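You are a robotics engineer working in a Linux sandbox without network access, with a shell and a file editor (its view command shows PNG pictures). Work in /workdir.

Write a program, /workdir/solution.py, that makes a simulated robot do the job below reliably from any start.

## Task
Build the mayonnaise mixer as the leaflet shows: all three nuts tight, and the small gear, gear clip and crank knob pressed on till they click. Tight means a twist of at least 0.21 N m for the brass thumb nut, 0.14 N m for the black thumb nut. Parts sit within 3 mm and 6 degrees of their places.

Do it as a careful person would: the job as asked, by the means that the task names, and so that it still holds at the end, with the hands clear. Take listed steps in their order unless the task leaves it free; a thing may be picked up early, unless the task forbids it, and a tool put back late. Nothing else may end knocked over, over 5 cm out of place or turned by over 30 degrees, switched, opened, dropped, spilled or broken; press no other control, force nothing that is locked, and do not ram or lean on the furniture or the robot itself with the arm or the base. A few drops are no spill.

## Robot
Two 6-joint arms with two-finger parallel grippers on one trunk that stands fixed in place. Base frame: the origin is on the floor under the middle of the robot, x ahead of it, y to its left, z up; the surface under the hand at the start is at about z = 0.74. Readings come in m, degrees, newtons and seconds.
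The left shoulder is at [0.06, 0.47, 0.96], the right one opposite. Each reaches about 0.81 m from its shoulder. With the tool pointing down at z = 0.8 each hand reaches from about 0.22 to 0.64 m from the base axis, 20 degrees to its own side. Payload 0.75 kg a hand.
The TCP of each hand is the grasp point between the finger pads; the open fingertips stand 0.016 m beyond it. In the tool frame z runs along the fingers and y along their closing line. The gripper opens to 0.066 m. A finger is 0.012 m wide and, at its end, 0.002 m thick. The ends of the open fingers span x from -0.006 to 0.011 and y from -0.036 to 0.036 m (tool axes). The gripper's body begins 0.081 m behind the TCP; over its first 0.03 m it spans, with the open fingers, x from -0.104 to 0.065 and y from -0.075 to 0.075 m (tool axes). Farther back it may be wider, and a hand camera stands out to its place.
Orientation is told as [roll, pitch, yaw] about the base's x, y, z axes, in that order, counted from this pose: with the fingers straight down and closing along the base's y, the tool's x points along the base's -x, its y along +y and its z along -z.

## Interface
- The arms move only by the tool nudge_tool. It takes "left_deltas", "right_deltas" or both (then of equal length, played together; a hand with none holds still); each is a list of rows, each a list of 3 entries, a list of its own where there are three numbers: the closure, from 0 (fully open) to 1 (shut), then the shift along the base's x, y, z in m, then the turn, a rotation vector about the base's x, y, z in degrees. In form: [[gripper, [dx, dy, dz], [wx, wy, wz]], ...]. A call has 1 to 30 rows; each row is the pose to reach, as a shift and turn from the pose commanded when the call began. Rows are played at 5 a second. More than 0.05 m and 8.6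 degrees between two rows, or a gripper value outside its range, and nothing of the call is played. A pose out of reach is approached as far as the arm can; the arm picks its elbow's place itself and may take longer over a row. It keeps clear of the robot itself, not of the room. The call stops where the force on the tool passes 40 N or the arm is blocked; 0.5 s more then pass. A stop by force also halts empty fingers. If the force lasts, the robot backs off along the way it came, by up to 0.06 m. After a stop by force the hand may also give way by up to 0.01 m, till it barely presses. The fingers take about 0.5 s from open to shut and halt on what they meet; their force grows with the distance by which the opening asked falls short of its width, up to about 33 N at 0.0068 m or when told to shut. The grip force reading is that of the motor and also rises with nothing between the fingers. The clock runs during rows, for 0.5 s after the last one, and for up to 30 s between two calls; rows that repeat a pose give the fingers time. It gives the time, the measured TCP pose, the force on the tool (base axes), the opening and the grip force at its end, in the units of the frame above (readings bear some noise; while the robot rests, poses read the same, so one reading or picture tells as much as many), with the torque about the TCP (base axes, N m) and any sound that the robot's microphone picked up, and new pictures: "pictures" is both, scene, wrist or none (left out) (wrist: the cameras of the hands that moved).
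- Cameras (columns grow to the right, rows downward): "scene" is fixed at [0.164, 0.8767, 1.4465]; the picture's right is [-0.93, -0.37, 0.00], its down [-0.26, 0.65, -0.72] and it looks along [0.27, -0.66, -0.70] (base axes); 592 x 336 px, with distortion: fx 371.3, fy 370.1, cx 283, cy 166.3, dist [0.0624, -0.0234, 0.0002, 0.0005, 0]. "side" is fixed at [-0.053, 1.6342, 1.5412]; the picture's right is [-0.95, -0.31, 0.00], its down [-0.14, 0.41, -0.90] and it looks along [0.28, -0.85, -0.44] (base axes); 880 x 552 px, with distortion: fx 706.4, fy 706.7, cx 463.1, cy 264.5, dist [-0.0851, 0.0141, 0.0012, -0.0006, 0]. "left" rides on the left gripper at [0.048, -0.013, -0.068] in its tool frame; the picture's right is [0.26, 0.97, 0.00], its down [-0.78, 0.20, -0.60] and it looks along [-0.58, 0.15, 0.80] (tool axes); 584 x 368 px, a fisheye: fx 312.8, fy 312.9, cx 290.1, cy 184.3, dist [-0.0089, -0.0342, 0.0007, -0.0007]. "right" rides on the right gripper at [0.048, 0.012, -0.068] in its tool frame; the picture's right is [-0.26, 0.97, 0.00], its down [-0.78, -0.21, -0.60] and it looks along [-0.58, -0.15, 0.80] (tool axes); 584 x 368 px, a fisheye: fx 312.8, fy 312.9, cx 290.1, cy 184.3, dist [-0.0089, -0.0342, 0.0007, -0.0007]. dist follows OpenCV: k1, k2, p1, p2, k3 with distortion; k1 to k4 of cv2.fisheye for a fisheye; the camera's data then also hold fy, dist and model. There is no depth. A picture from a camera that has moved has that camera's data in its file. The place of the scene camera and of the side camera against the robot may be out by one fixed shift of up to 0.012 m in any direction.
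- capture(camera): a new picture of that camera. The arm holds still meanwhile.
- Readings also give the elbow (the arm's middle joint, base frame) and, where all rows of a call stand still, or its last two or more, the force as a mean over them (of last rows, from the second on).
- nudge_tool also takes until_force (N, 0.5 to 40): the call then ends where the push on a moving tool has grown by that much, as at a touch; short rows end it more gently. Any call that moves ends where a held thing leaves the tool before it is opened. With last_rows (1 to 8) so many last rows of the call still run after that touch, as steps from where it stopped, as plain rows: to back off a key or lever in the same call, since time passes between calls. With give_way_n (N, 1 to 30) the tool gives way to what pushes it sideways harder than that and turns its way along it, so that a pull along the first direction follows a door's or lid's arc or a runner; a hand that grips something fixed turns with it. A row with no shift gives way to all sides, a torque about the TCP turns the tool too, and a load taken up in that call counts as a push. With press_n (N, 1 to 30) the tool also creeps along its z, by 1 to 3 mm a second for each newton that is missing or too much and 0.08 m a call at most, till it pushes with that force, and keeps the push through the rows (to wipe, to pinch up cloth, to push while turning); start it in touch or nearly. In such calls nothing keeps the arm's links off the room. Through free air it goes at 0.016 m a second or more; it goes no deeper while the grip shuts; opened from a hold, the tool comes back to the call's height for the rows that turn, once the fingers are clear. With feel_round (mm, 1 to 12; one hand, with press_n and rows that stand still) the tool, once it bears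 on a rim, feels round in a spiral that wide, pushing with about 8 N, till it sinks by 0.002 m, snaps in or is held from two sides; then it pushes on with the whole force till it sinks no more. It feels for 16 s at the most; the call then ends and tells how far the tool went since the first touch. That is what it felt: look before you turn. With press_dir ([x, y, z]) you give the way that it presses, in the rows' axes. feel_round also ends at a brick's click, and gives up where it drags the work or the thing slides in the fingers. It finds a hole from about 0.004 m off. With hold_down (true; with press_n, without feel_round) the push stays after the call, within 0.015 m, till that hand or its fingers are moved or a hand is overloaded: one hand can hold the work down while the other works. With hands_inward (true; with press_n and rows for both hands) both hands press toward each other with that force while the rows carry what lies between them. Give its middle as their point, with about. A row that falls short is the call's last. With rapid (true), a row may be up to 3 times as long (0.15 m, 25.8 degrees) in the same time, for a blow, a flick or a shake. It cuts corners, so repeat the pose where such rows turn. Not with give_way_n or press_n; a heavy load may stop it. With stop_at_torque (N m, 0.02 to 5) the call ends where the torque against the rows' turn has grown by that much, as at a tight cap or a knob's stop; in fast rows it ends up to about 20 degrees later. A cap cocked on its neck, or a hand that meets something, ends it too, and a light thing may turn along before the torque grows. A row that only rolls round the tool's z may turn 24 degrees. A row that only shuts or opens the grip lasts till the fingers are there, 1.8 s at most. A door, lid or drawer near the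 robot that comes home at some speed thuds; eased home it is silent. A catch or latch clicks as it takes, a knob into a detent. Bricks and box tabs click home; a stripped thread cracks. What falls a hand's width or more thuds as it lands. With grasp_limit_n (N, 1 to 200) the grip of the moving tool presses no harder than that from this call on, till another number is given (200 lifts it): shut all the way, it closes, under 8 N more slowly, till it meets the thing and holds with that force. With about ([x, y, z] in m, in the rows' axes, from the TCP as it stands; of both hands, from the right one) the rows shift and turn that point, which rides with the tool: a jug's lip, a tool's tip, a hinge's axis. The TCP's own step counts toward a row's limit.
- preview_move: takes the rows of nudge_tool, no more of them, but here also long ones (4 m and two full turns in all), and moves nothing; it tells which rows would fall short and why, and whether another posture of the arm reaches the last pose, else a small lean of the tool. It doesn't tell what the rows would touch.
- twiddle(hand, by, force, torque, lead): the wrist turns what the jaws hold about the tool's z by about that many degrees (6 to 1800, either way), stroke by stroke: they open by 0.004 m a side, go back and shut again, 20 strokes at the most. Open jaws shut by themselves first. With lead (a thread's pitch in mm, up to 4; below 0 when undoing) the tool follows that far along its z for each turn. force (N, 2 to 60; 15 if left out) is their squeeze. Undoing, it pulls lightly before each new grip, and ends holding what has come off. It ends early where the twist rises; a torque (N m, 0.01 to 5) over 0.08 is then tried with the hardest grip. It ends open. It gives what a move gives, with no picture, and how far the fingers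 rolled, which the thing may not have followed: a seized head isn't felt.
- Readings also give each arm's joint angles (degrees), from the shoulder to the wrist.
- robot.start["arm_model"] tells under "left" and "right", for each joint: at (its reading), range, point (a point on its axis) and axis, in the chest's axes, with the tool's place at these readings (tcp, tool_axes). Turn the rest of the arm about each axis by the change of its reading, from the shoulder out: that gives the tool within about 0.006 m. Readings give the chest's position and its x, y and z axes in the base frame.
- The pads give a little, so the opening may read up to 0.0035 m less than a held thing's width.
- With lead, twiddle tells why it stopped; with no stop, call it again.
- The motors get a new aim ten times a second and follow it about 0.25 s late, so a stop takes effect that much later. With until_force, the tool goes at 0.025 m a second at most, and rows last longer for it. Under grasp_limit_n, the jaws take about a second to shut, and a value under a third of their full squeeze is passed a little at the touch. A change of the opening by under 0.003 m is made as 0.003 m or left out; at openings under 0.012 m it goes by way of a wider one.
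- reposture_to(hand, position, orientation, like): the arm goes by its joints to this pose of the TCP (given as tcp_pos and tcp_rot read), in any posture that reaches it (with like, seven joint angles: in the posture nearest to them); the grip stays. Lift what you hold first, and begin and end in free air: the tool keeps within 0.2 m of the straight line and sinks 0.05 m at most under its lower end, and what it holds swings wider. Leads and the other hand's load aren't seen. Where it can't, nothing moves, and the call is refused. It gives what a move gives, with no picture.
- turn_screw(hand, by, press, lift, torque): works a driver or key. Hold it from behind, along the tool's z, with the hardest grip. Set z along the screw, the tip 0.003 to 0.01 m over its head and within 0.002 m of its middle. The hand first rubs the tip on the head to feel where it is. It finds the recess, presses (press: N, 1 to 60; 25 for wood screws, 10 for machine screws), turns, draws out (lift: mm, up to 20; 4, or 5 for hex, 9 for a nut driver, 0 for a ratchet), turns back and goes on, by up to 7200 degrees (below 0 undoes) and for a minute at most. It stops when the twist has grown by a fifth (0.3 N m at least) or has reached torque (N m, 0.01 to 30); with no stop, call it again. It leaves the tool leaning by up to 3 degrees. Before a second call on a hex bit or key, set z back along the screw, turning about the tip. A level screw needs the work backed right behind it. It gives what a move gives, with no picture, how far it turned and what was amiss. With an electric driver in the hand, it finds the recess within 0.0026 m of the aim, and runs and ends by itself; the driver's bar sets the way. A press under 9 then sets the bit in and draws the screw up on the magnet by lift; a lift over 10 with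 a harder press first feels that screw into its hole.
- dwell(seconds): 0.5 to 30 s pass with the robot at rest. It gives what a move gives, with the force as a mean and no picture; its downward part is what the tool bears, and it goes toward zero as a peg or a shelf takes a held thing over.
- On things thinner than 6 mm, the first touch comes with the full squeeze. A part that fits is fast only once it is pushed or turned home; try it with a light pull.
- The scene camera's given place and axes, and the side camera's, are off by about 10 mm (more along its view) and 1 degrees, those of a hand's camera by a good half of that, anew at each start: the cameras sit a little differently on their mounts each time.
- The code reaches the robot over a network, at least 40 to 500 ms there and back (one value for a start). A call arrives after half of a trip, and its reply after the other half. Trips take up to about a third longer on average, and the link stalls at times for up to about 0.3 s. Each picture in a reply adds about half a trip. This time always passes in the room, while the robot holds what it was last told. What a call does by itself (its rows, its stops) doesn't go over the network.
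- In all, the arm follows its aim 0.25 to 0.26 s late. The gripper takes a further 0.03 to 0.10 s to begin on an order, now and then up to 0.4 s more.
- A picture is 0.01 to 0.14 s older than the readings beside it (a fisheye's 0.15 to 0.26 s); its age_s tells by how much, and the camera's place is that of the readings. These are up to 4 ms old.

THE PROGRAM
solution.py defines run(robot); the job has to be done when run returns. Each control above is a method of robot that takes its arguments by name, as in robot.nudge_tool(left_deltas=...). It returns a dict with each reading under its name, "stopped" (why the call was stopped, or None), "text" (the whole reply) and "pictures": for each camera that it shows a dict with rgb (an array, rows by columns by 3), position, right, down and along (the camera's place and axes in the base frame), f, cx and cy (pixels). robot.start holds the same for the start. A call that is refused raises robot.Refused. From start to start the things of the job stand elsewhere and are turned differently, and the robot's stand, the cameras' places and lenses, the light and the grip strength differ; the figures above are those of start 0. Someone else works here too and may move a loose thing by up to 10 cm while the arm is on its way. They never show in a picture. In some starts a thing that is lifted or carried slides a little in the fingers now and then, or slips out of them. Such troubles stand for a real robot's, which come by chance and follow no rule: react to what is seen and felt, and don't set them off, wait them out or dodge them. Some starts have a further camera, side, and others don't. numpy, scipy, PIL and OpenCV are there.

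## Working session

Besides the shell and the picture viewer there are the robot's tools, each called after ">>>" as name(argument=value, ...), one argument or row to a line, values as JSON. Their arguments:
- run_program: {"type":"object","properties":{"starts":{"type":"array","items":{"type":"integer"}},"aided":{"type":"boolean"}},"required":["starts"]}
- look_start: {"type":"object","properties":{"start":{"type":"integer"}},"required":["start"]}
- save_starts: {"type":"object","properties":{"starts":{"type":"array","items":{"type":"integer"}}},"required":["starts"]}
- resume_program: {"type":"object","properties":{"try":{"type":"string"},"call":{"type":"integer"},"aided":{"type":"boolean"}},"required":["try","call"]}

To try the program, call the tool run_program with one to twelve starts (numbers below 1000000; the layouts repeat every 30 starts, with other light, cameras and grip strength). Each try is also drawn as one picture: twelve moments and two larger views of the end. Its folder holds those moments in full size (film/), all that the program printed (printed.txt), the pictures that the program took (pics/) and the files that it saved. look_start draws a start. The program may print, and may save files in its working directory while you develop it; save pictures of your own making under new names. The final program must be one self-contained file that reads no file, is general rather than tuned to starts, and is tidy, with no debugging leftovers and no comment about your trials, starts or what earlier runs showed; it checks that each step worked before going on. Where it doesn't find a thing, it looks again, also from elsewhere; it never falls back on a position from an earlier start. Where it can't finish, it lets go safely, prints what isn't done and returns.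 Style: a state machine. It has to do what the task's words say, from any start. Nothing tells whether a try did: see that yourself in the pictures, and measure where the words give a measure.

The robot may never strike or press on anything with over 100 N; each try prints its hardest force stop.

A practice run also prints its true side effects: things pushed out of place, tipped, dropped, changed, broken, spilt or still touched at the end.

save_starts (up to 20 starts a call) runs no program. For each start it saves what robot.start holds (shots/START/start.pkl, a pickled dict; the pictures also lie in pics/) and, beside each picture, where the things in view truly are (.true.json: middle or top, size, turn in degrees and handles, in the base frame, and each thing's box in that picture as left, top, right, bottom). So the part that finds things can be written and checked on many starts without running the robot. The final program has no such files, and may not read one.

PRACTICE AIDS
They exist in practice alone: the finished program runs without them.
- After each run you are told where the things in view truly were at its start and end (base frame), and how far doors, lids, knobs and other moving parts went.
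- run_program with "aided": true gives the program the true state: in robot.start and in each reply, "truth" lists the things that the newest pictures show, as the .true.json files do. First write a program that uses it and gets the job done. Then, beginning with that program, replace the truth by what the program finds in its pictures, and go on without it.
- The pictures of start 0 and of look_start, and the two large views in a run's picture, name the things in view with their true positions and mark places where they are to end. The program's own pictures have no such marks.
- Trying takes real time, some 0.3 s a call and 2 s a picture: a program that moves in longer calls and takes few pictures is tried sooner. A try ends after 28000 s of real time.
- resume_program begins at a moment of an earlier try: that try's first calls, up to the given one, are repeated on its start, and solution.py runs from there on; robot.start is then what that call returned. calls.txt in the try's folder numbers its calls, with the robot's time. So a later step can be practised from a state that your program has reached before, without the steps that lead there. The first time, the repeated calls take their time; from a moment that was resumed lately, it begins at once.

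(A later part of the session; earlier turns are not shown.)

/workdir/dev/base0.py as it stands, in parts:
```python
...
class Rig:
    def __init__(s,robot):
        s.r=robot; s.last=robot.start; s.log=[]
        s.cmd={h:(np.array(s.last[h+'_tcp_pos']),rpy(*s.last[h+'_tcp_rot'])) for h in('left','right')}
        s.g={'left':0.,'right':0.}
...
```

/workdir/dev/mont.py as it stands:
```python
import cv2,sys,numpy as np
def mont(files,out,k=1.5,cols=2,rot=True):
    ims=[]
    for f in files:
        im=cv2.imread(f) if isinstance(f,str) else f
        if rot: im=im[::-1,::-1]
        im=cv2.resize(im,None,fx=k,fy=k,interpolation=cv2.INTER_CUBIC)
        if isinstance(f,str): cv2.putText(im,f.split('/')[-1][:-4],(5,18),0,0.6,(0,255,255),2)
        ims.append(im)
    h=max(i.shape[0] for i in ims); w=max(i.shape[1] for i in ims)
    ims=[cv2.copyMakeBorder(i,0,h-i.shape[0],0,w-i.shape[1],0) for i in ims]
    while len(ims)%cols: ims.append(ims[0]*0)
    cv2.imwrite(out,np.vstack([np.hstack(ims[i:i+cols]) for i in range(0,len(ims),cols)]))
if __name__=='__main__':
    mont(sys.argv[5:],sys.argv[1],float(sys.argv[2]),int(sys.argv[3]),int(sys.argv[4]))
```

>>> run_program(
  starts=[0,6,1],
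  aided=true,
)

```text
start 0: the program ran to its end; ended at 141 s after 52 calls; force stops 0; side effects: none; picture: runs/005_start0/film.png
truly, at the start (base frame, m): mixer jar middle [0.525, 0.238, 0.789], turned -90.0 degrees; beater middle [0.336, 0.233, 0.808], turned 26.0 degrees; splash collar middle [0.545, 0.384, 0.759], turned -7.0 degrees; gear deck middle [0.504, -0.202, 0.785], turned -90.0 degrees; middle gear middle [0.506, -0.262, 0.757], turned 103.0 degrees; large gear middle [0.321, -0.149, 0.763], turned -94.0 degrees; oil dripper middle [0.439, 0.346, 0.778], turned 125.0 degrees; drip needle middle [0.434, 0.469, 0.746], turned 47.0 degrees; lemon dripper middle [0.387, 0.407, 0.778], turned -72.0 degrees; drip needle middle [0.417, 0.585, 0.746], turned 17.0 degrees; brass thumb nut middle [0.3, -0.275, 0.759], turned -39.0 degrees; brass thumb nut middle [0.489, -0.363, 0.75], turned 66.0 degrees; small gear middle [0.545, -0.124, 0.762], turned -90.0 degrees; gear clip middle [0.34, -0.017, 0.759], turned -90.0 degrees; black thumb nut middle [0.34, 0.048, 0.759], turned -90.0 degrees; crank knob middle [0.349, 0.092, 0.762], turned 117.0 degrees
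truly, at the end (base frame, m): mixer jar middle [0.525, 0.238, 0.789], turned -90.0 degrees; beater middle [0.336, 0.233, 0.808], turned 26.0 degrees; splash collar middle [0.545, 0.384, 0.759], turned -7.0 degrees; gear deck middle [0.504, -0.202, 0.785], turned -90.0 degrees; middle gear middle [0.506, -0.262, 0.757], turned 103.0 degrees; large gear middle [0.321, -0.149, 0.763], turned -94.0 degrees; oil dripper middle [0.439, 0.346, 0.778], turned 125.0 degrees; drip needle middle [0.434, 0.469, 0.746], turned 47.0 degrees; lemon dripper middle [0.387, 0.407, 0.778], turned -72.0 degrees; drip needle middle [0.417, 0.585, 0.746], turned 17.0 degrees; brass thumb nut middle [0.3, -0.275, 0.759], turned -39.0 degrees; brass thumb nut middle [0.489, -0.363, 0.75], turned 66.0 degrees; small gear middle [0.545, -0.124, 0.762], turned -90.0 degrees; gear clip middle [0.34, -0.017, 0.759], turned -90.0 degrees; black thumb nut middle [0.34, 0.048, 0.759], turned -90.0 degrees; crank knob middle [0.349, 0.092, 0.762], turned 117.0 degrees
g [ 0.4 -0.5  0.4] F [-1.0, -1.8, 1.4] None
right t 83.8 to [0.4058 0.0073 0.9694] err mm [  2.1  -1.4 -12.1] deg [-1.1  0.4 -0. ] F [7.1, 8.6, -0.4] None
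right t 85.6 to [ 0.3731 -0.0028  0.9337] err mm [ 0.8 -5.2 -0.4] deg [-0.1  0.1 -0.6] F [-4.5, -8.9, -1.5] None
right t 90.6 to [ 0.3851 -0.0625  0.9544] err mm [-3.2 -0.6 -1.4] deg [-0.9  2.6  0. ] F [-5.8, -6.4, -2.0] None
right t 93.6 to [0.3161 0.0191 1.0239] err mm [ 1.4 -1.6  0.5] deg [-0.1  1.4  0.3] F [-5.7, -12.7, -5.7] None
right t 96.5 to [3.549e-01 9.000e-04 9.883e-01] err mm [-1.5  1.6 -9.6] deg [-0.8  0.3  0.3] F [8.1, 8.7, 0.3] None
right t 98.5 to [ 0.3233 -0.0723  0.9197] err mm [ 2.  -1.2 -4.7] deg [-0.5  0.2  0.1] F [5.0, 8.3, -1.0] None
right t 101.3 to [ 0.3827 -0.0889  1.0046] err mm [-2.3 -0.1  2.4] deg [0.2 1.6 0. ] F [-7.8, -7.4, -1.8] None
right t 103.5 to [ 0.3568 -0.0359  0.9279] err mm [ 0.9 -1.4 -4. ] deg [-0.3  0.9  0.7] F [5.9, 8.8, -0.1] None
right t 106.7 to [ 0.3176 -0.1336  0.9681] err mm [ 2.3 -0.5 -0.8] deg [-0.6  2.1 -0. ] F [4.6, 6.8, 0.3] None
right t 109.0 to [ 0.3726 -0.0835  0.9939] err mm [-1.8  1.2  1.5] deg [0.2 1.4 0.3] F [-9.8, -10.8, -5.1] None
right t 110.8 to [ 0.4075 -0.1304  1.0181] err mm [ 0.   2.9 -5.8] deg [-0.4  2.4 -0.1] F [6.9, 8.5, 2.2] None
right t 113.6 to [0.3167 0.03   0.9151] err mm [ 0.9 -2.5 -2.2] deg [-0.   0.5 -0.2] F [-8.1, -12.7, -1.2] None
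right t 116.8 to [ 0.3526 -0.0508  0.9287] err mm [-2.8  1.8 -8.7] deg [-1.1  2.7 -0. ] F [5.5, 8.7, -1.5] None
right t 119.9 to [ 0.3116 -0.1147  1.0024] err mm [ 2.   0.7 -1.1] deg [0.2 0.7 0.1] F [6.7, 5.7, 1.5] None
right t 122.3 to [ 0.3828 -0.1512  0.8712] err mm [-2.7 -0.5  4.4] deg [0.5 0.1 0.8] F [-5.7, -6.1, 1.2] None
right t 124.3 to [ 0.4649 -0.2154  0.9227] err mm [-0.4 -0.5 -4.2] deg [-0.1  0.9 -0.3] F [8.7, 5.0, -0.9] None
right t 127.3 to [ 0.4787 -0.2724  0.9273] err mm [-4.3  1.5 -4.8] deg [0.6 2.7 0.1] F [1.1, 1.0, -2.5] None
right t 130.7 to [ 0.4362 -0.1428  0.8719] err mm [-1.2 -4.6  1.8] deg [-0.2 -0.2  0. ] F [-8.1, -6.5, 0.1] None
right t 133.7 to [ 0.4402 -0.2007  0.9041] err mm [-3.4  2.8 -5.1] deg [ 0.4  1.8 -0.4] F [6.8, 5.9, -0.7] None
right t 136.1 to [ 0.4362 -0.1881  0.9015] err mm [-2.3  1.9 -4.3] deg [0.2 0.9 0.7] F [7.1, 6.1, -1.2] None
right t 137.7 to [ 0.4184 -0.1912  0.9379] err mm [ 0.4 -1.7 -3. ] deg [ 0.6  1.2 -0.7] F [6.9, 6.1, -0.9] None
right t 140.7 to [ 0.4715 -0.1661  0.9335] err mm [-2.6  0.6  1.4] deg [-0.3 -0.3  0.5] F [-12.5, -8.8, -2.5] None

start 6: the program ran to its end; ended at 169 s after 52 calls; force stops 0; side effects: none; picture: runs/005_start6/film.png
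truly, at the start (base frame, m): mixer jar middle [0.525, 0.088, 0.789], turned -90.0 degrees; beater middle [0.337, 0.089, 0.808], turned 66.0 degrees; splash collar middle [0.549, 0.226, 0.759], turned 86.0 degrees; gear deck middle [0.505, -0.352, 0.785], turned -90.0 degrees; middle gear middle [0.721, -0.383, 0.745], turned -5.0 degrees; large gear middle [0.334, -0.264, 0.763], turned -1.0 degrees; oil dripper middle [0.312, 0.232, 0.778], turned -36.0 degrees; drip needle middle [0.38, 0.206, 0.758], turned 162.0 degrees; lemon dripper middle [0.333, 0.284, 0.778], turned 87.0 degrees; drip needle middle [0.314, 0.165, 0.758], turned -118.0 degrees; brass thumb nut middle [0.334, -0.432, 0.759], turned -91.0 degrees; brass thumb nut middle [0.356, -0.511, 0.753], turned -67.0 degrees; small gear middle [0.624, -0.365, 0.75], turned -25.0 degrees; gear clip middle [0.367, -0.155, 0.759], turned -157.0 degrees; black thumb nut middle [0.34, -0.102, 0.759], turned -90.0 degrees; crank knob middle [0.34, -0.037, 0.781], turned -90.0 degrees
truly, at the end (base frame, m): mixer jar middle [0.525, 0.088, 0.789], turned -90.0 degrees; beater middle [0.337, 0.089, 0.808], turned 66.0 degrees; splash collar middle [0.549, 0.226, 0.759], turned 86.0 degrees; gear deck middle [0.505, -0.352, 0.785], turned -90.0 degrees; middle gear middle [0.721, -0.383, 0.745], turned -5.0 degrees; large gear middle [0.334, -0.264, 0.763], turned -1.0 degrees; oil dripper middle [0.312, 0.232, 0.778], turned -36.0 degrees; drip needle middle [0.38, 0.206, 0.758], turned 162.0 degrees; lemon dripper middle [0.333, 0.284, 0.778], turned 87.0 degrees; drip needle middle [0.314, 0.165, 0.758], turned -118.0 degrees; brass thumb nut middle [0.334, -0.432, 0.759], turned -91.0 degrees; brass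 thumb nut middle [0.356, -0.511, 0.753], turned -67.0 degrees; small gear middle [0.624, -0.365, 0.75], turned -25.0 degrees; gear clip middle [0.367, -0.155, 0.759], turned -157.0 degrees; black thumb nut middle [0.34, -0.102, 0.759], turned -90.0 degrees; crank knob middle [0.34, -0.037, 0.781], turned -90.0 degrees
 2.2 -0.8] F [-12.9, -7.0, -1.4] None
right t 102.1 to [ 0.3167 -0.1209  0.9654] err mm [ 1.7 -1.3 -6.9] deg [-0.1  0.7  0. ] F [4.0, 3.8, -1.1] None
right t 105.1 to [ 0.3061 -0.1629  1.0112] err mm [-2.1  1.8 -1.7] deg [-0.4  0.   0.5] F [3.9, 6.1, 1.5] None
right t 109.7 to [ 0.438  -0.2115  0.9382] err mm [-1.1 -3.6  0.4] deg [ 0.   1.9 -1.2] F [-11.0, -7.5, -1.7] None
right t 113.8 to [ 0.3764 -0.1152  1.0145] err mm [ 2.  -0.7 -9. ] deg [-0.4  0.9  0.3] F [8.3, 8.9, 2.2] None
right t 116.2 to [ 0.3098 -0.1766  1.0055] err mm [ 2.9  0.3 -3.9] deg [-0.   0.5 -0.9] F [6.5, 8.5, 0.4] None
right t 118.7 to [ 0.3831 -0.2891  0.9454] err mm [-0.9  1.1 -1.5] deg [ 0.4  1.3 -0.1] F [8.1, 5.1, 0.4] None
right t 121.1 to [ 0.3427 -0.2387  0.9944] err mm [ 0.1 -3.4 -6.5] deg [-0.5  1.5  0.1] F [0.7, -0.7, -4.8] None
right t 125.0 to [ 0.4113 -0.1691  0.9943] err mm [-0.7 -3.7 -0.2] deg [-0.3  2.  -0.8] F [-8.9, -7.8, -3.1] None
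right t 128.1 to [ 0.3464 -0.2106  0.9154] err mm [-1.7  1.6 -3.3] deg [0.  1.4 0.7] F [8.2, 6.8, -1.8] None
right t 130.5 to [ 0.4297 -0.1525  0.9385] err mm [-3.6 -4.7 -1.9] deg [ 0.1  0.9 -0.2] F [-7.6, -7.7, -1.7] None
right t 133.1 to [ 0.3606 -0.2283  0.9578] err mm [-2.3  2.2 -0.8] deg [0.1 1.8 0.4] F [6.6, 6.5, 0.2] None
right t 135.4 to [ 0.3438 -0.2421  0.9794] err mm [-4.6 -0.6  0.7] deg [ 0.1  1.8 -0. ] F [-8.2, -2.9, -1.5] None
right t 137.8 to [ 0.4014 -0.2376  0.9736] err mm [-2.8 -3.9 -1.3] deg [0.3 1.6 0.2] F [-3.7, -4.2, -1.5] None
right t 141.8 to [ 0.4206 -0.1046  0.9597] err mm [-1.3 -4.1 -1.8] deg [-0.6 -0.2 -0.1] F [-10.0, -10.3, -2.6] None
right t 144.9 to [ 0.4705 -0.3349  0.9246] err mm [-1.7  0.2 -5.7] deg [ 0.4  0.9 -0.4] F [9.5, 3.2, -0.1] None
right t 147.4 to [ 0.4598 -0.2909  0.8968] err mm [-0.5 -2.5  3.7] deg [ 0.2 -0.5 -0.1] F [2.3, -0.6, 2.6] None
right t 150.5 to [ 0.4676 -0.3151  0.9344] err mm [-2.7  1.1 -3.9] deg [-1.1  0.4 -0. ] F [8.4, 3.1, -1.2] None
right t 154.4 to [ 0.4849 -0.2823  0.9412] err mm [-2.4 -2.3 -0.8] deg [ 0.   0.3 -0.6] F [-12.0, -6.5, -2.2] None
right t 158.8 to [ 0.501 -0.373  0.903] err mm [-1.6  2.5 -0.1] deg [ 0.6  1.4 -0.3] F [-2.6, 0.0, 0.7] None
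right t 163.1 to [ 0.4258 -0.3801  0.8895] err mm [-2.8  2.3 -2.7] deg [0.2 0.3 0.4] F [7.5, 1.9, -1.3] None
right t 166.3 to [ 0.3909 -0.377   0.8825] err mm [-1.4 -1.4  1.2] deg [ 1.1  1.  -0.2] F [6.9, 1.7, -2.0] None
right t 168.9 to [ 0.4192 -0.3702  0.8999] err mm [-6.9  1.1  1.4] deg [0.9 1.5 0.1] F [-8.5, -0.4, -1.2] None

start 1: the program ran to its end; ended at 134 s after 52 calls; force stops 0; side effects: none; picture: runs/005_start1/film.png
truly, at the start (base frame, m): mixer jar middle [0.575, 0.138, 0.789], turned -90.0 degrees; beater middle [0.374, 0.113, 0.808], turned 111.0 degrees; splash collar middle [0.612, 0.306, 0.759], turned -25.0 degrees; gear deck middle [0.555, -0.302, 0.785], turned -90.0 degrees; middle gear middle [0.564, -0.35, 0.757], turned 147.0 degrees; large gear middle [0.399, -0.242, 0.763], turned -90.0 degrees; oil dripper middle [0.441, 0.34, 0.778], turned 109.0 degrees; drip needle middle [0.512, 0.317, 0.758], turned -53.0 degrees; lemon dripper middle [0.388, 0.252, 0.778], turned -123.0 degrees; drip needle middle [0.483, 0.201, 0.758], turned 136.0 degrees; brass thumb nut middle [0.354, -0.158, 0.759], turned 64.0 degrees; brass thumb nut middle [0.412, -0.443, 0.759], turned -180.0 degrees; small gear middle [0.595, -0.224, 0.762], turned -90.0 degrees; gear clip middle [0.39, -0.117, 0.759], turned -90.0 degrees; black thumb nut middle [0.39, -0.052, 0.759], turned -90.0 degrees; crank knob middle [0.39, 0.013, 0.781], turned -90.0 degrees
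truly, at the end (base frame, m): mixer jar middle [0.575, 0.138, 0.789], turned -90.0 degrees; beater middle [0.374, 0.113, 0.808], turned 111.0 degrees; splash collar middle [0.612, 0.306, 0.759], turned -25.0 degrees; gear deck middle [0.555, -0.302, 0.785], turned -90.0 degrees; middle gear middle [0.564, -0.35, 0.757], turned 147.0 degrees; large gear middle [0.399, -0.242, 0.763], turned -90.0 degrees; oil dripper middle [0.441, 0.34, 0.778], turned 109.0 degrees; drip needle middle [0.512, 0.317, 0.758], turned -53.0 degrees; lemon dripper middle [0.388, 0.252, 0.778], turned -123.0 degrees; drip needle middle [0.483, 0.201, 0.758], turned 136.0 degrees; brass thumb nut middle [0.354, -0.158, 0.759], turned 64.0 degrees; brass thumb nut middle [0.412, -0.443, 0.759], turned -180.0 degrees; small gear middle [0.595, -0.224, 0.762], turned -90.0 degrees; gear clip middle [0.39, -0.117, 0.759], turned -90.0 degrees; black thumb nut middle [0.39, -0.052, 0.759], turned -90.0 degrees; crank knob middle [0.39, 0.013, 0.781], turned -90.0 degrees
.4 -7.4] deg [-0.2  2.3  0.2] F [7.7, 6.4, -1.2] None
right t 78.6 to [ 0.3856 -0.0743  1.0117] err mm [ 0.4 -0.6 -8.5] deg [-0.8  0.7  0.3] F [4.9, 5.7, -0.3] None
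right t 81.5 to [ 0.4193 -0.143   0.9761] err mm [-3.2  0.1 -6.9] deg [-0.4  2.6  0.7] F [1.0, 1.8, -1.1] None
right t 83.5 to [ 0.401  -0.1784  1.0038] err mm [-0.2  1.6 -3. ] deg [0.2 1.3 1.1] F [6.2, 5.4, 1.1] None
right t 86.1 to [ 0.4324 -0.1064  0.9554] err mm [-0.5 -2.6  0.3] deg [0.3 0.3 0. ] F [-10.2, -9.8, -2.9] None
right t 87.9 to [ 0.3788 -0.142   1.0083] err mm [ 3.7 -1.  -5.6] deg [-0.4  0.4 -0.2] F [7.9, 5.7, 0.6] None
right t 91.5 to [ 0.4411 -0.2384  0.9824] err mm [-3.6  0.9  1.4] deg [ 0.3  2.3 -0.3] F [-6.4, -1.9, -0.5] None
right t 94.8 to [ 0.4176 -0.0658  0.9194] err mm [-1.  -4.7 -0.8] deg [ 0.1  0.2 -0.1] F [-5.8, -6.2, -0.8] None
right t 97.4 to [ 0.3793 -0.1165  1.008 ] err mm [ 2.7 -0.9 -5.6] deg [-0.2  1.9 -0.7] F [8.1, 6.8, 2.0] None
right t 99.4 to [ 0.5004 -0.16    0.936 ] err mm [-3.7 -0.9  0.1] deg [0.5 1.7 0. ] F [-11.7, -9.7, -1.9] None
right t 101.8 to [ 0.4116 -0.1858  1.0081] err mm [ 2.3 -0.2 -3.4] deg [-0.7  2.5 -0.1] F [6.4, 5.5, 0.8] None
right t 103.6 to [ 0.3882 -0.2487  0.9791] err mm [-3.4 -1.6  1.8] deg [0.1 1.9 0.6] F [-6.3, -3.6, -2.1] None
right t 105.4 to [ 0.3956 -0.1413  0.9666] err mm [-1.  -4.6 -0.6] deg [-0.   1.7  0.3] F [-6.8, -5.3, -1.5] None
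right t 108.5 to [ 0.4309 -0.1064  0.9235] err mm [-0.4 -3.   2.7] deg [ 0.7 -0.3 -0.1] F [0.6, -0.9, 2.1] None
right t 112.5 to [ 0.4109 -0.2143  0.9374] err mm [-0.4 -2.7 -3.3] deg [-0.4  2.8 -0.1] F [6.3, 5.3, -0.6] None
right t 116.1 to [ 0.4549 -0.2643  0.92  ] err mm [-5.2 -0.   1.6] deg [0.4 0.6 0.7] F [-6.7, -3.4, -0.3] None
right t 118.5 to [ 0.5113 -0.2924  0.8884] err mm [-4.   1.5 -4.8] deg [0.1 0.5 0.4] F [6.8, 3.9, -1.4] None
right t 121.3 to [ 0.4658 -0.3294  0.9051] err mm [-3.5  0.6 -2.5] deg [0.8 1.7 0. ] F [8.8, 2.9, -2.0] None
right t 123.5 to [ 0.5052 -0.381   0.9073] err mm [-2.2 -0.7 -4.2] deg [ 0.9  2.3 -0.2] F [7.9, 1.7, -0.6] None
right t 125.5 to [ 0.5269 -0.3478  0.9167] err mm [-4.   1.7  0.6] deg [0.8 1.6 0.1] F [-13.0, -2.8, -2.2] None
right t 127.4 to [ 0.5204 -0.3225  0.8977] err mm [-2.6 -2.4 -7. ] deg [0.6 2.6 0.1] F [10.2, 3.2, -1.9] None
right t 131.4 to [ 0.455  -0.2404  0.8832] err mm [-1.7 -3.8 -4. ] deg [-0.6  0.1  0.1] F [7.8, 4.8, -2.2] None
right t 133.8 to [ 0.466  -0.3389  0.929 ] err mm [-5.3  1.3  2.8] deg [ 0.9  0.2 -0.3] F [-8.4, -2.1, -0.8] None
```

```bash
cd /workdir; ls -la --time-style=full-iso runs/*/log.pkl runs/*/solution.py
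```

```text
-rw-r--r-- 1 agent agent  6463683 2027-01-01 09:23:22.583632989 +0000 runs/003_start0/log.pkl
-rw-r--r-- 1 agent agent     2708 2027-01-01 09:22:55.312239314 +0000 runs/003_start0/solution.py
-rw-r--r-- 1 agent agent  5838710 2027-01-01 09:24:56.443348949 +0000 runs/004_start0/log.pkl
-rw-r--r-- 1 agent agent     2917 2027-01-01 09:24:30.574548776 +0000 runs/004_start0/solution.py
-rw-r--r-- 1 agent agent 31271509 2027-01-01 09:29:27.631358861 +0000 runs/005_start0/log.pkl
-rw-r--r-- 1 agent agent     4408 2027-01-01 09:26:46.048221861 +0000 runs/005_start0/solution.py
-rw-r--r-- 1 agent agent 31272707 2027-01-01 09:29:20.411358597 +0000 runs/005_start1/log.pkl
-rw-r--r-- 1 agent agent     4408 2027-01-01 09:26:44.531516472 +0000 runs/005_start1/solution.py
-rw-r--r-- 1 agent agent 31275934 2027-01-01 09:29:52.619359774 +0000 runs/005_start6/log.pkl
-rw-r--r-- 1 agent agent     4408 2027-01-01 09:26:44.369148341 +0000 runs/005_start6/solution.py
```

```bash
cd /workdir; python3 dev/mont.py v/a.png 1.05 3 1 $(ls runs/005_start0/pics/*_left.png | sed -n 2,7p) $(ls runs/005_start0/pics/*_right.png | tail -6)
```

```text
(no output)
```

View /workdir/v/a.png

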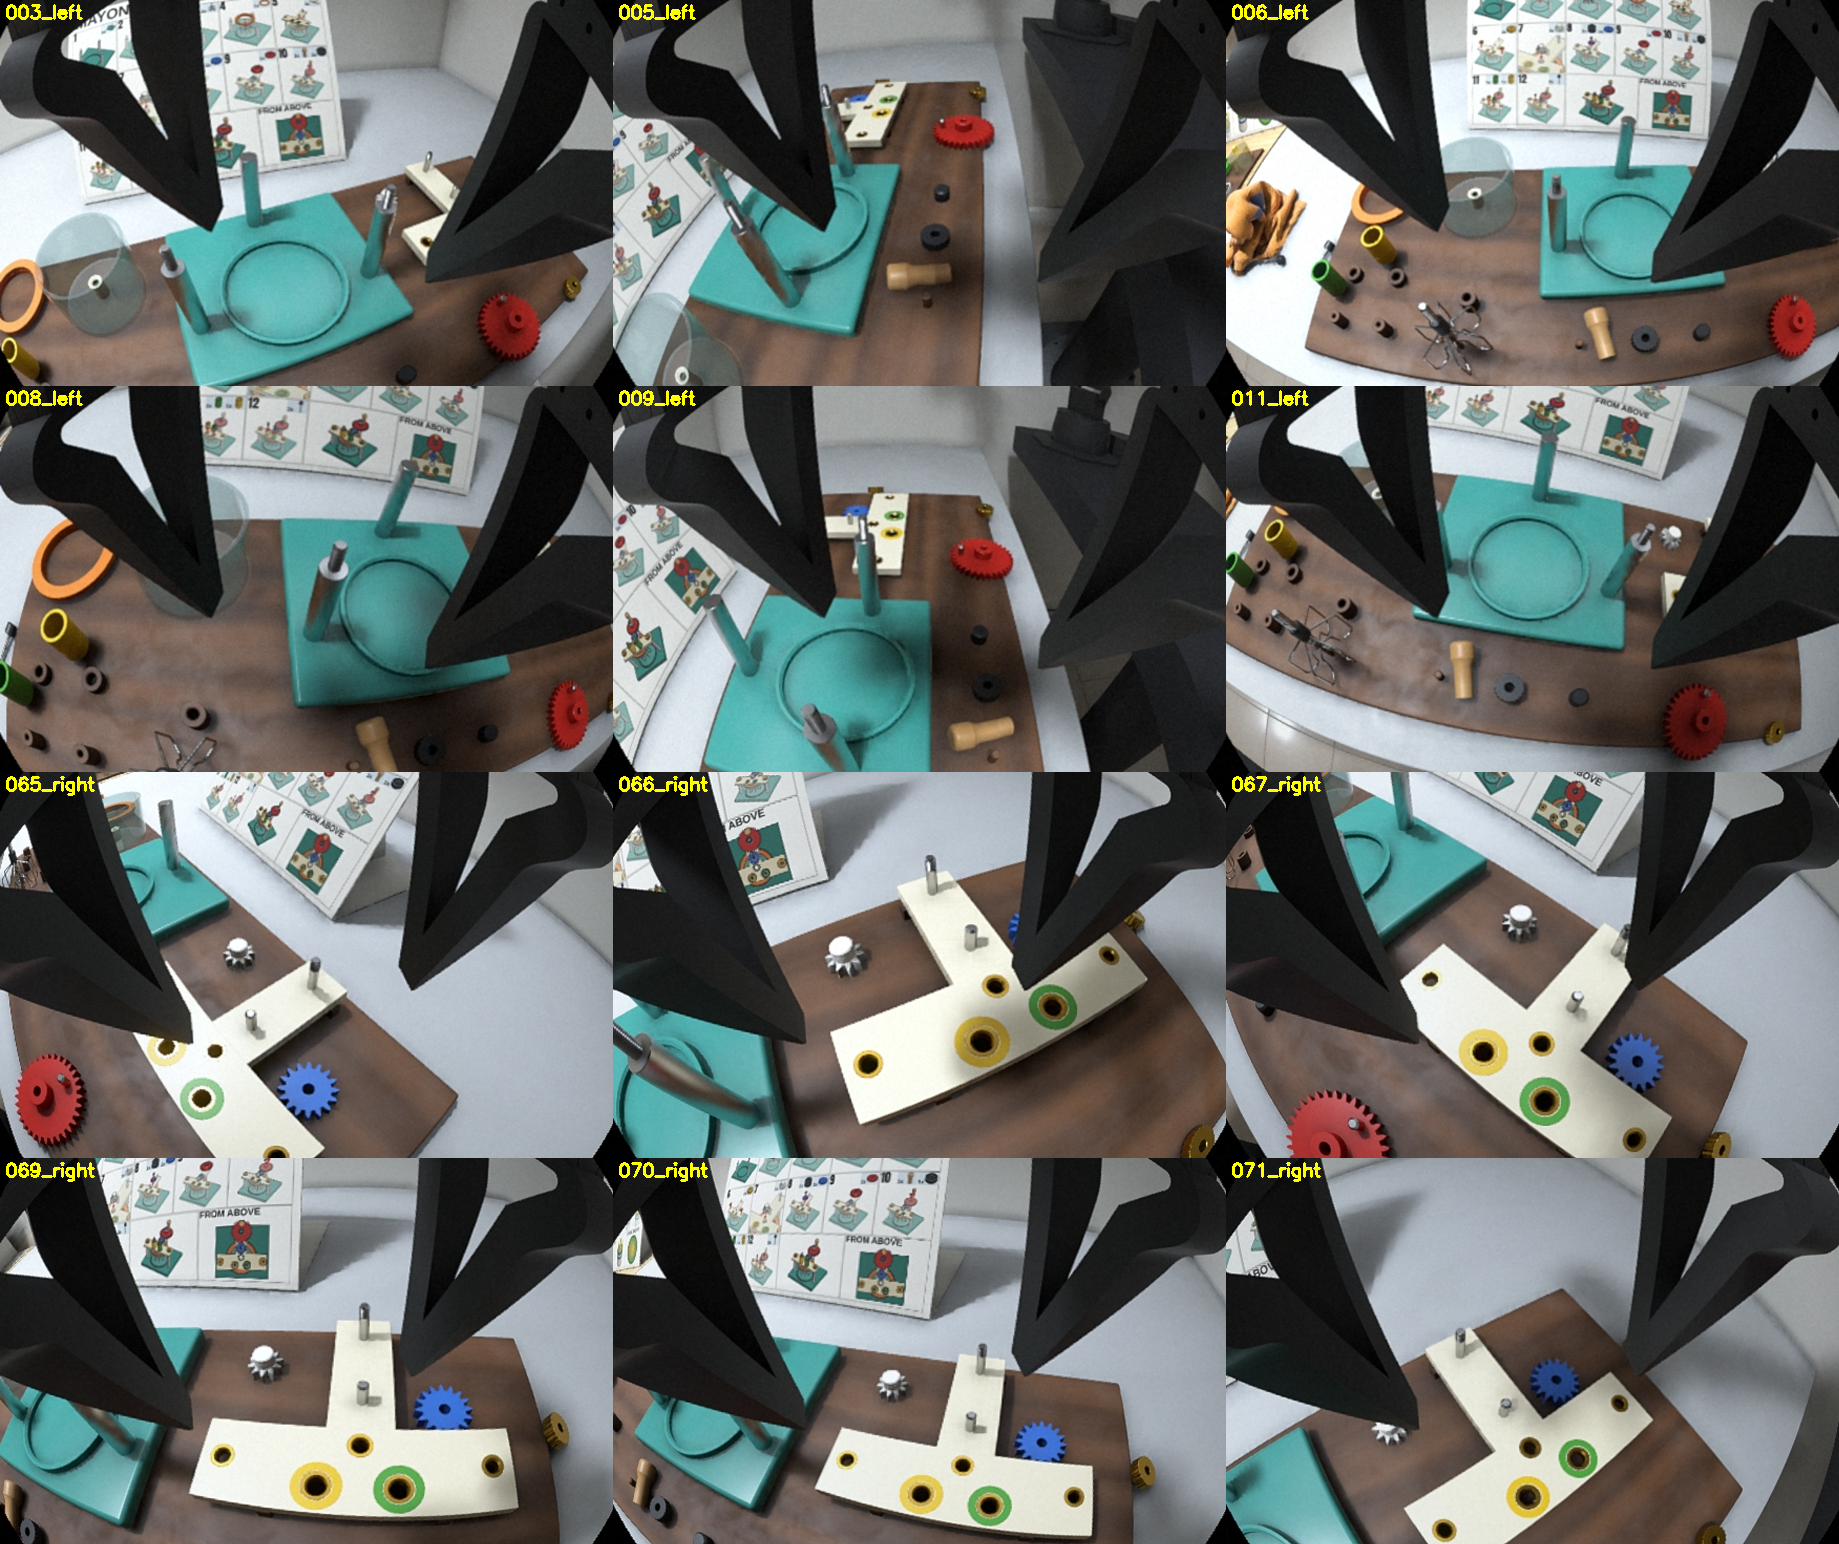

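```bash
cd /workdir && mkdir -p src && cat > src/10_geometry.py <<'E'
import cv2
import numpy as np
from scipy.spatial.transform import Rotation

# ----------------------------------------------------------------------------
# Geometry. Lengths are in millimetres and angles in degrees; a pose is a 4 x 4 matrix.
# ----------------------------------------------------------------------------
X, Y, Z = np.eye(3)


def unit(v):
    v = np.asarray(v, float)
    return v / np.maximum(np.linalg.norm(v, axis=-1, keepdims=True), 1e-12)


def norm(v):
    return float(np.linalg.norm(v))


def angle(a, b):
    return float(np.degrees(np.arccos(np.clip(unit(a) @ unit(b), -1, 1))))


def wrap(degrees, period=360.0):
    return (degrees + period / 2) % period - period / 2


def heading(v):
    return float(np.degrees(np.arctan2(v[1], v[0])))


def pose(at=(0, 0, 0), axes=None):
    T = np.eye(4)
    T[:3, 3] = at
    if axes is not None:
        T[:3, :3] = axes
    return T


def shift(x=0.0, y=0.0, z=0.0):
    return pose((x, y, z))


def turn(vector, about=(0, 0, 0)):
    """The turn by a rotation vector about a point."""
    R = cv2.Rodrigues(np.radians(np.asarray(vector, float)))[0]
    return pose(about - R @ np.asarray(about, float), R)


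def turn_of(T):
    return Rotation.from_matrix(T[:3, :3]).as_rotvec(degrees=True)


def inv(T):
    return pose(-T[:3, :3].T @ T[:3, 3], T[:3, :3].T)


def apply(T, points):
    return np.asarray(points, float) @ T[:3, :3].T + T[:3, 3]


def swing(a, b, about=(0, 0, 0)):
    """The shortest turn that takes direction a to direction b."""
    axis = np.cross(a, b)
    if norm(axis) < 1e-9:
        axis = np.cross(a, X if abs(unit(a)[0]) < 0.9 else Y)
    return turn(unit(axis) * angle(a, b), about)


def blend(A, B, share):
    return pose(A[:3, 3] + share * (B[:3, 3] - A[:3, 3]), (turn(share * turn_of(B @ inv(A))) @ A)[:3, :3])


def gap(A, B):
    """Distance and angle between two poses."""
    return norm(A[:3, 3] - B[:3, 3]), norm(turn_of(A @ inv(B)))


E
cat > dev/lib.py <<'E'
import glob,pickle,json,sys,os
for _f in sorted(glob.glob('/workdir/src/[0-9]*.py')): exec(compile(open(_f).read(),_f,'exec'),globals())
sys.path.insert(0,'/workdir/dev')
from mont import mont
np.set_printoptions(precision=2,suppress=True,linewidth=170)
def loadlog(run): return pickle.load(open(f'/workdir/runs/{run}/log.pkl','rb'))
def truth_of(rep):
    return [(t['name'],np.array(t['centre'])*1000,t['yaw'],t['tilt']) for t in rep['truth']]
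def tcp_of(rep,h): return pose(np.array(rep[h+'_tcp_pos'])*1000,Rotation.from_euler('xyz',rep[h+'_tcp_rot'],degrees=True).as_matrix()@np.diag([-1.,1,-1]))
def ortho(v,x0,x1,y0,y1,z,k=4,T=None):
    xs=np.arange(x1,x0,-1/k); ys=np.arange(y1,y0,-1/k)
    P=np.stack(np.broadcast_arrays(xs[:,None],ys[None,:],z),-1).astype(float)
    if T is not None: P=apply(T,P)
    uv=v.project(P).astype(np.float32)
    im=cv2.remap(np.ascontiguousarray(v.rgb[:,:,::-1]),uv[...,0],uv[...,1],cv2.INTER_CUBIC)
    st=20 if x1-x0>100 else 10
    for x in np.arange(np.ceil(x0/st)*st,x1,st):
        r=int((x1-x)*k); cv2.line(im,(0,r),(12,r),(0,255,255)); cv2.putText(im,f'{x:.0f}',(14,r+4),0,0.4,(0,255,255),1)
        for y in np.arange(np.ceil(y0/st)*st,y1,st): cv2.circle(im,(int((y1-y)*k),r),1,(255,0,255),-1)
    for y in np.arange(np.ceil(y0/st)*st,y1,st):
        c=int((y1-y)*k); cv2.line(im,(c,0),(c,12),(0,255,255)); cv2.putText(im,f'{y:.0f}',(c-12,24),0,0.4,(0,255,255),1)
    return im
E
cat > src/20_vision.py <<'E'
# ----------------------------------------------------------------------------
# Pictures, shapes, and fitting a shape's edges to a picture.
# ----------------------------------------------------------------------------
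class View:
    """A picture with its lens and the camera's pose."""

    def __init__(self, picture):
        self.rgb = picture['rgb']
        self.height, self.width = self.rgb.shape[:2]
        self.focal = np.array([picture['f'], picture.get('fy', picture['f'])])
        self.centre = np.array([picture['cx'], picture['cy']])
        self.dist = np.array(picture.get('dist', np.zeros(5)), float)
        self.fisheye = picture.get('model') == 'fisheye'
        axes = np.column_stack([picture['right'], picture['down'], picture['along']])
        self.pose = pose(np.array(picture['position']) * 1000, Rotation.from_matrix(axes).as_matrix())
        self.smooth = cv2.GaussianBlur(self.rgb.astype(np.float32), (0, 0), 0.6)
        self.blockers = []

    def project(self, points):
        p = apply(inv(self.pose), points)
        k = self.dist
        if self.fisheye:
            r = np.hypot(p[..., 0], p[..., 1]) + 1e-9
            t = np.minimum(np.arctan2(r, p[..., 2]), 1.3)
            s = t * t
            flat = p[..., :2] * (t * (1 + s * (k[0] + s * (k[1] + s * (k[2] + s * k[3])))) / r)[..., None]
        else:
            flat = p[..., :2] / np.maximum(p[..., 2:], 1.0)
            s = np.minimum((flat ** 2).sum(-1, keepdims=True), 1.5)
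            flat = flat * (1 + s * (k[0] + s * k[1]))
        return flat * self.focal + self.centre

    def rays(self, pixels):
        flat = (np.asarray(pixels, float) - self.centre) / self.focal
        r = np.linalg.norm(flat, axis=-1, keepdims=True) + 1e-9
        k = self.dist if self.fisheye else [self.dist[0], self.dist[1], 0, 0]
        t = r
        for _ in range(12):
            s = np.minimum(t * t, 1.7)
            t = r / (1 + s * (k[0] + s * (k[1] + s * (k[2] + s * k[3]))))
        t = t if self.fisheye else np.arctan(t)
        return np.concatenate([flat / r * np.sin(t), np.cos(t)], -1) @ self.pose[:3, :3].T

    def at_height(self, pixels, z):
        rays = self.rays(pixels)
        return self.pose[:3, 3] + rays * ((z - self.pose[2, 3]) / np.minimum(rays[..., 2:], -1e-3))

    def inside(self, pixels, margin=3):
        ok = ((pixels >= margin) & (pixels < np.array([self.width, self.height]) - 1 - margin)).all(-1)
        if self.fisheye:
            ok &= np.linalg.norm((pixels - self.centre) / self.focal, axis=-1) < 0.98
        return ok

    def sample(self, pixels, image=None):
        flat = np.asarray(pixels, np.float32).reshape(-1, pixels.shape[-2], 2)
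        image = self.smooth if image is None else image
        got = cv2.remap(image, flat[..., 0], flat[..., 1], cv2.INTER_LINEAR, borderMode=cv2.BORDER_REPLICATE)
        return got.reshape(pixels.shape[:-1] + image.shape[2:])


E
python3 - <<'E'
exec(open('dev/lib.py').read())
L=loadlog('005_start0')
V=[(h,View(p),e) for e in L for h,p in e['pics'].items()]
print(len(V))
for h,v,e in V[::8]: print(h,(inv(tcp_of(e['rep'],h))@v.pose)[:3].round(3).ravel())
a=ortho(V[-3][1],400,620,-320,-80,776,3.5); b=ortho(V[0][1],360,600,-80,160,765,3.5)
mont([a,b],'v/a.png',1,2,0)
E
```

```text
48
left [  0.26  -0.78  -0.58  46.63   0.97   0.21   0.15 -13.47  -0.    -0.6    0.8  -67.42]
left [  0.26  -0.78  -0.58  46.02   0.97   0.21   0.15 -12.16   0.    -0.6    0.8  -67.49]
left [  0.26  -0.78  -0.58  47.44   0.97   0.21   0.15 -13.48  -0.    -0.6    0.8  -67.26]
right [ -0.25  -0.78  -0.58  47.23   0.97  -0.2   -0.15  12.04   0.    -0.6    0.8  -68.94]
right [ -0.25  -0.78  -0.58  46.83   0.97  -0.2   -0.15  11.95   0.    -0.6    0.8  -68.98]
right [ -0.25  -0.78  -0.58  46.63   0.97  -0.2   -0.15  12.37  -0.    -0.6    0.8  -68.79]
```

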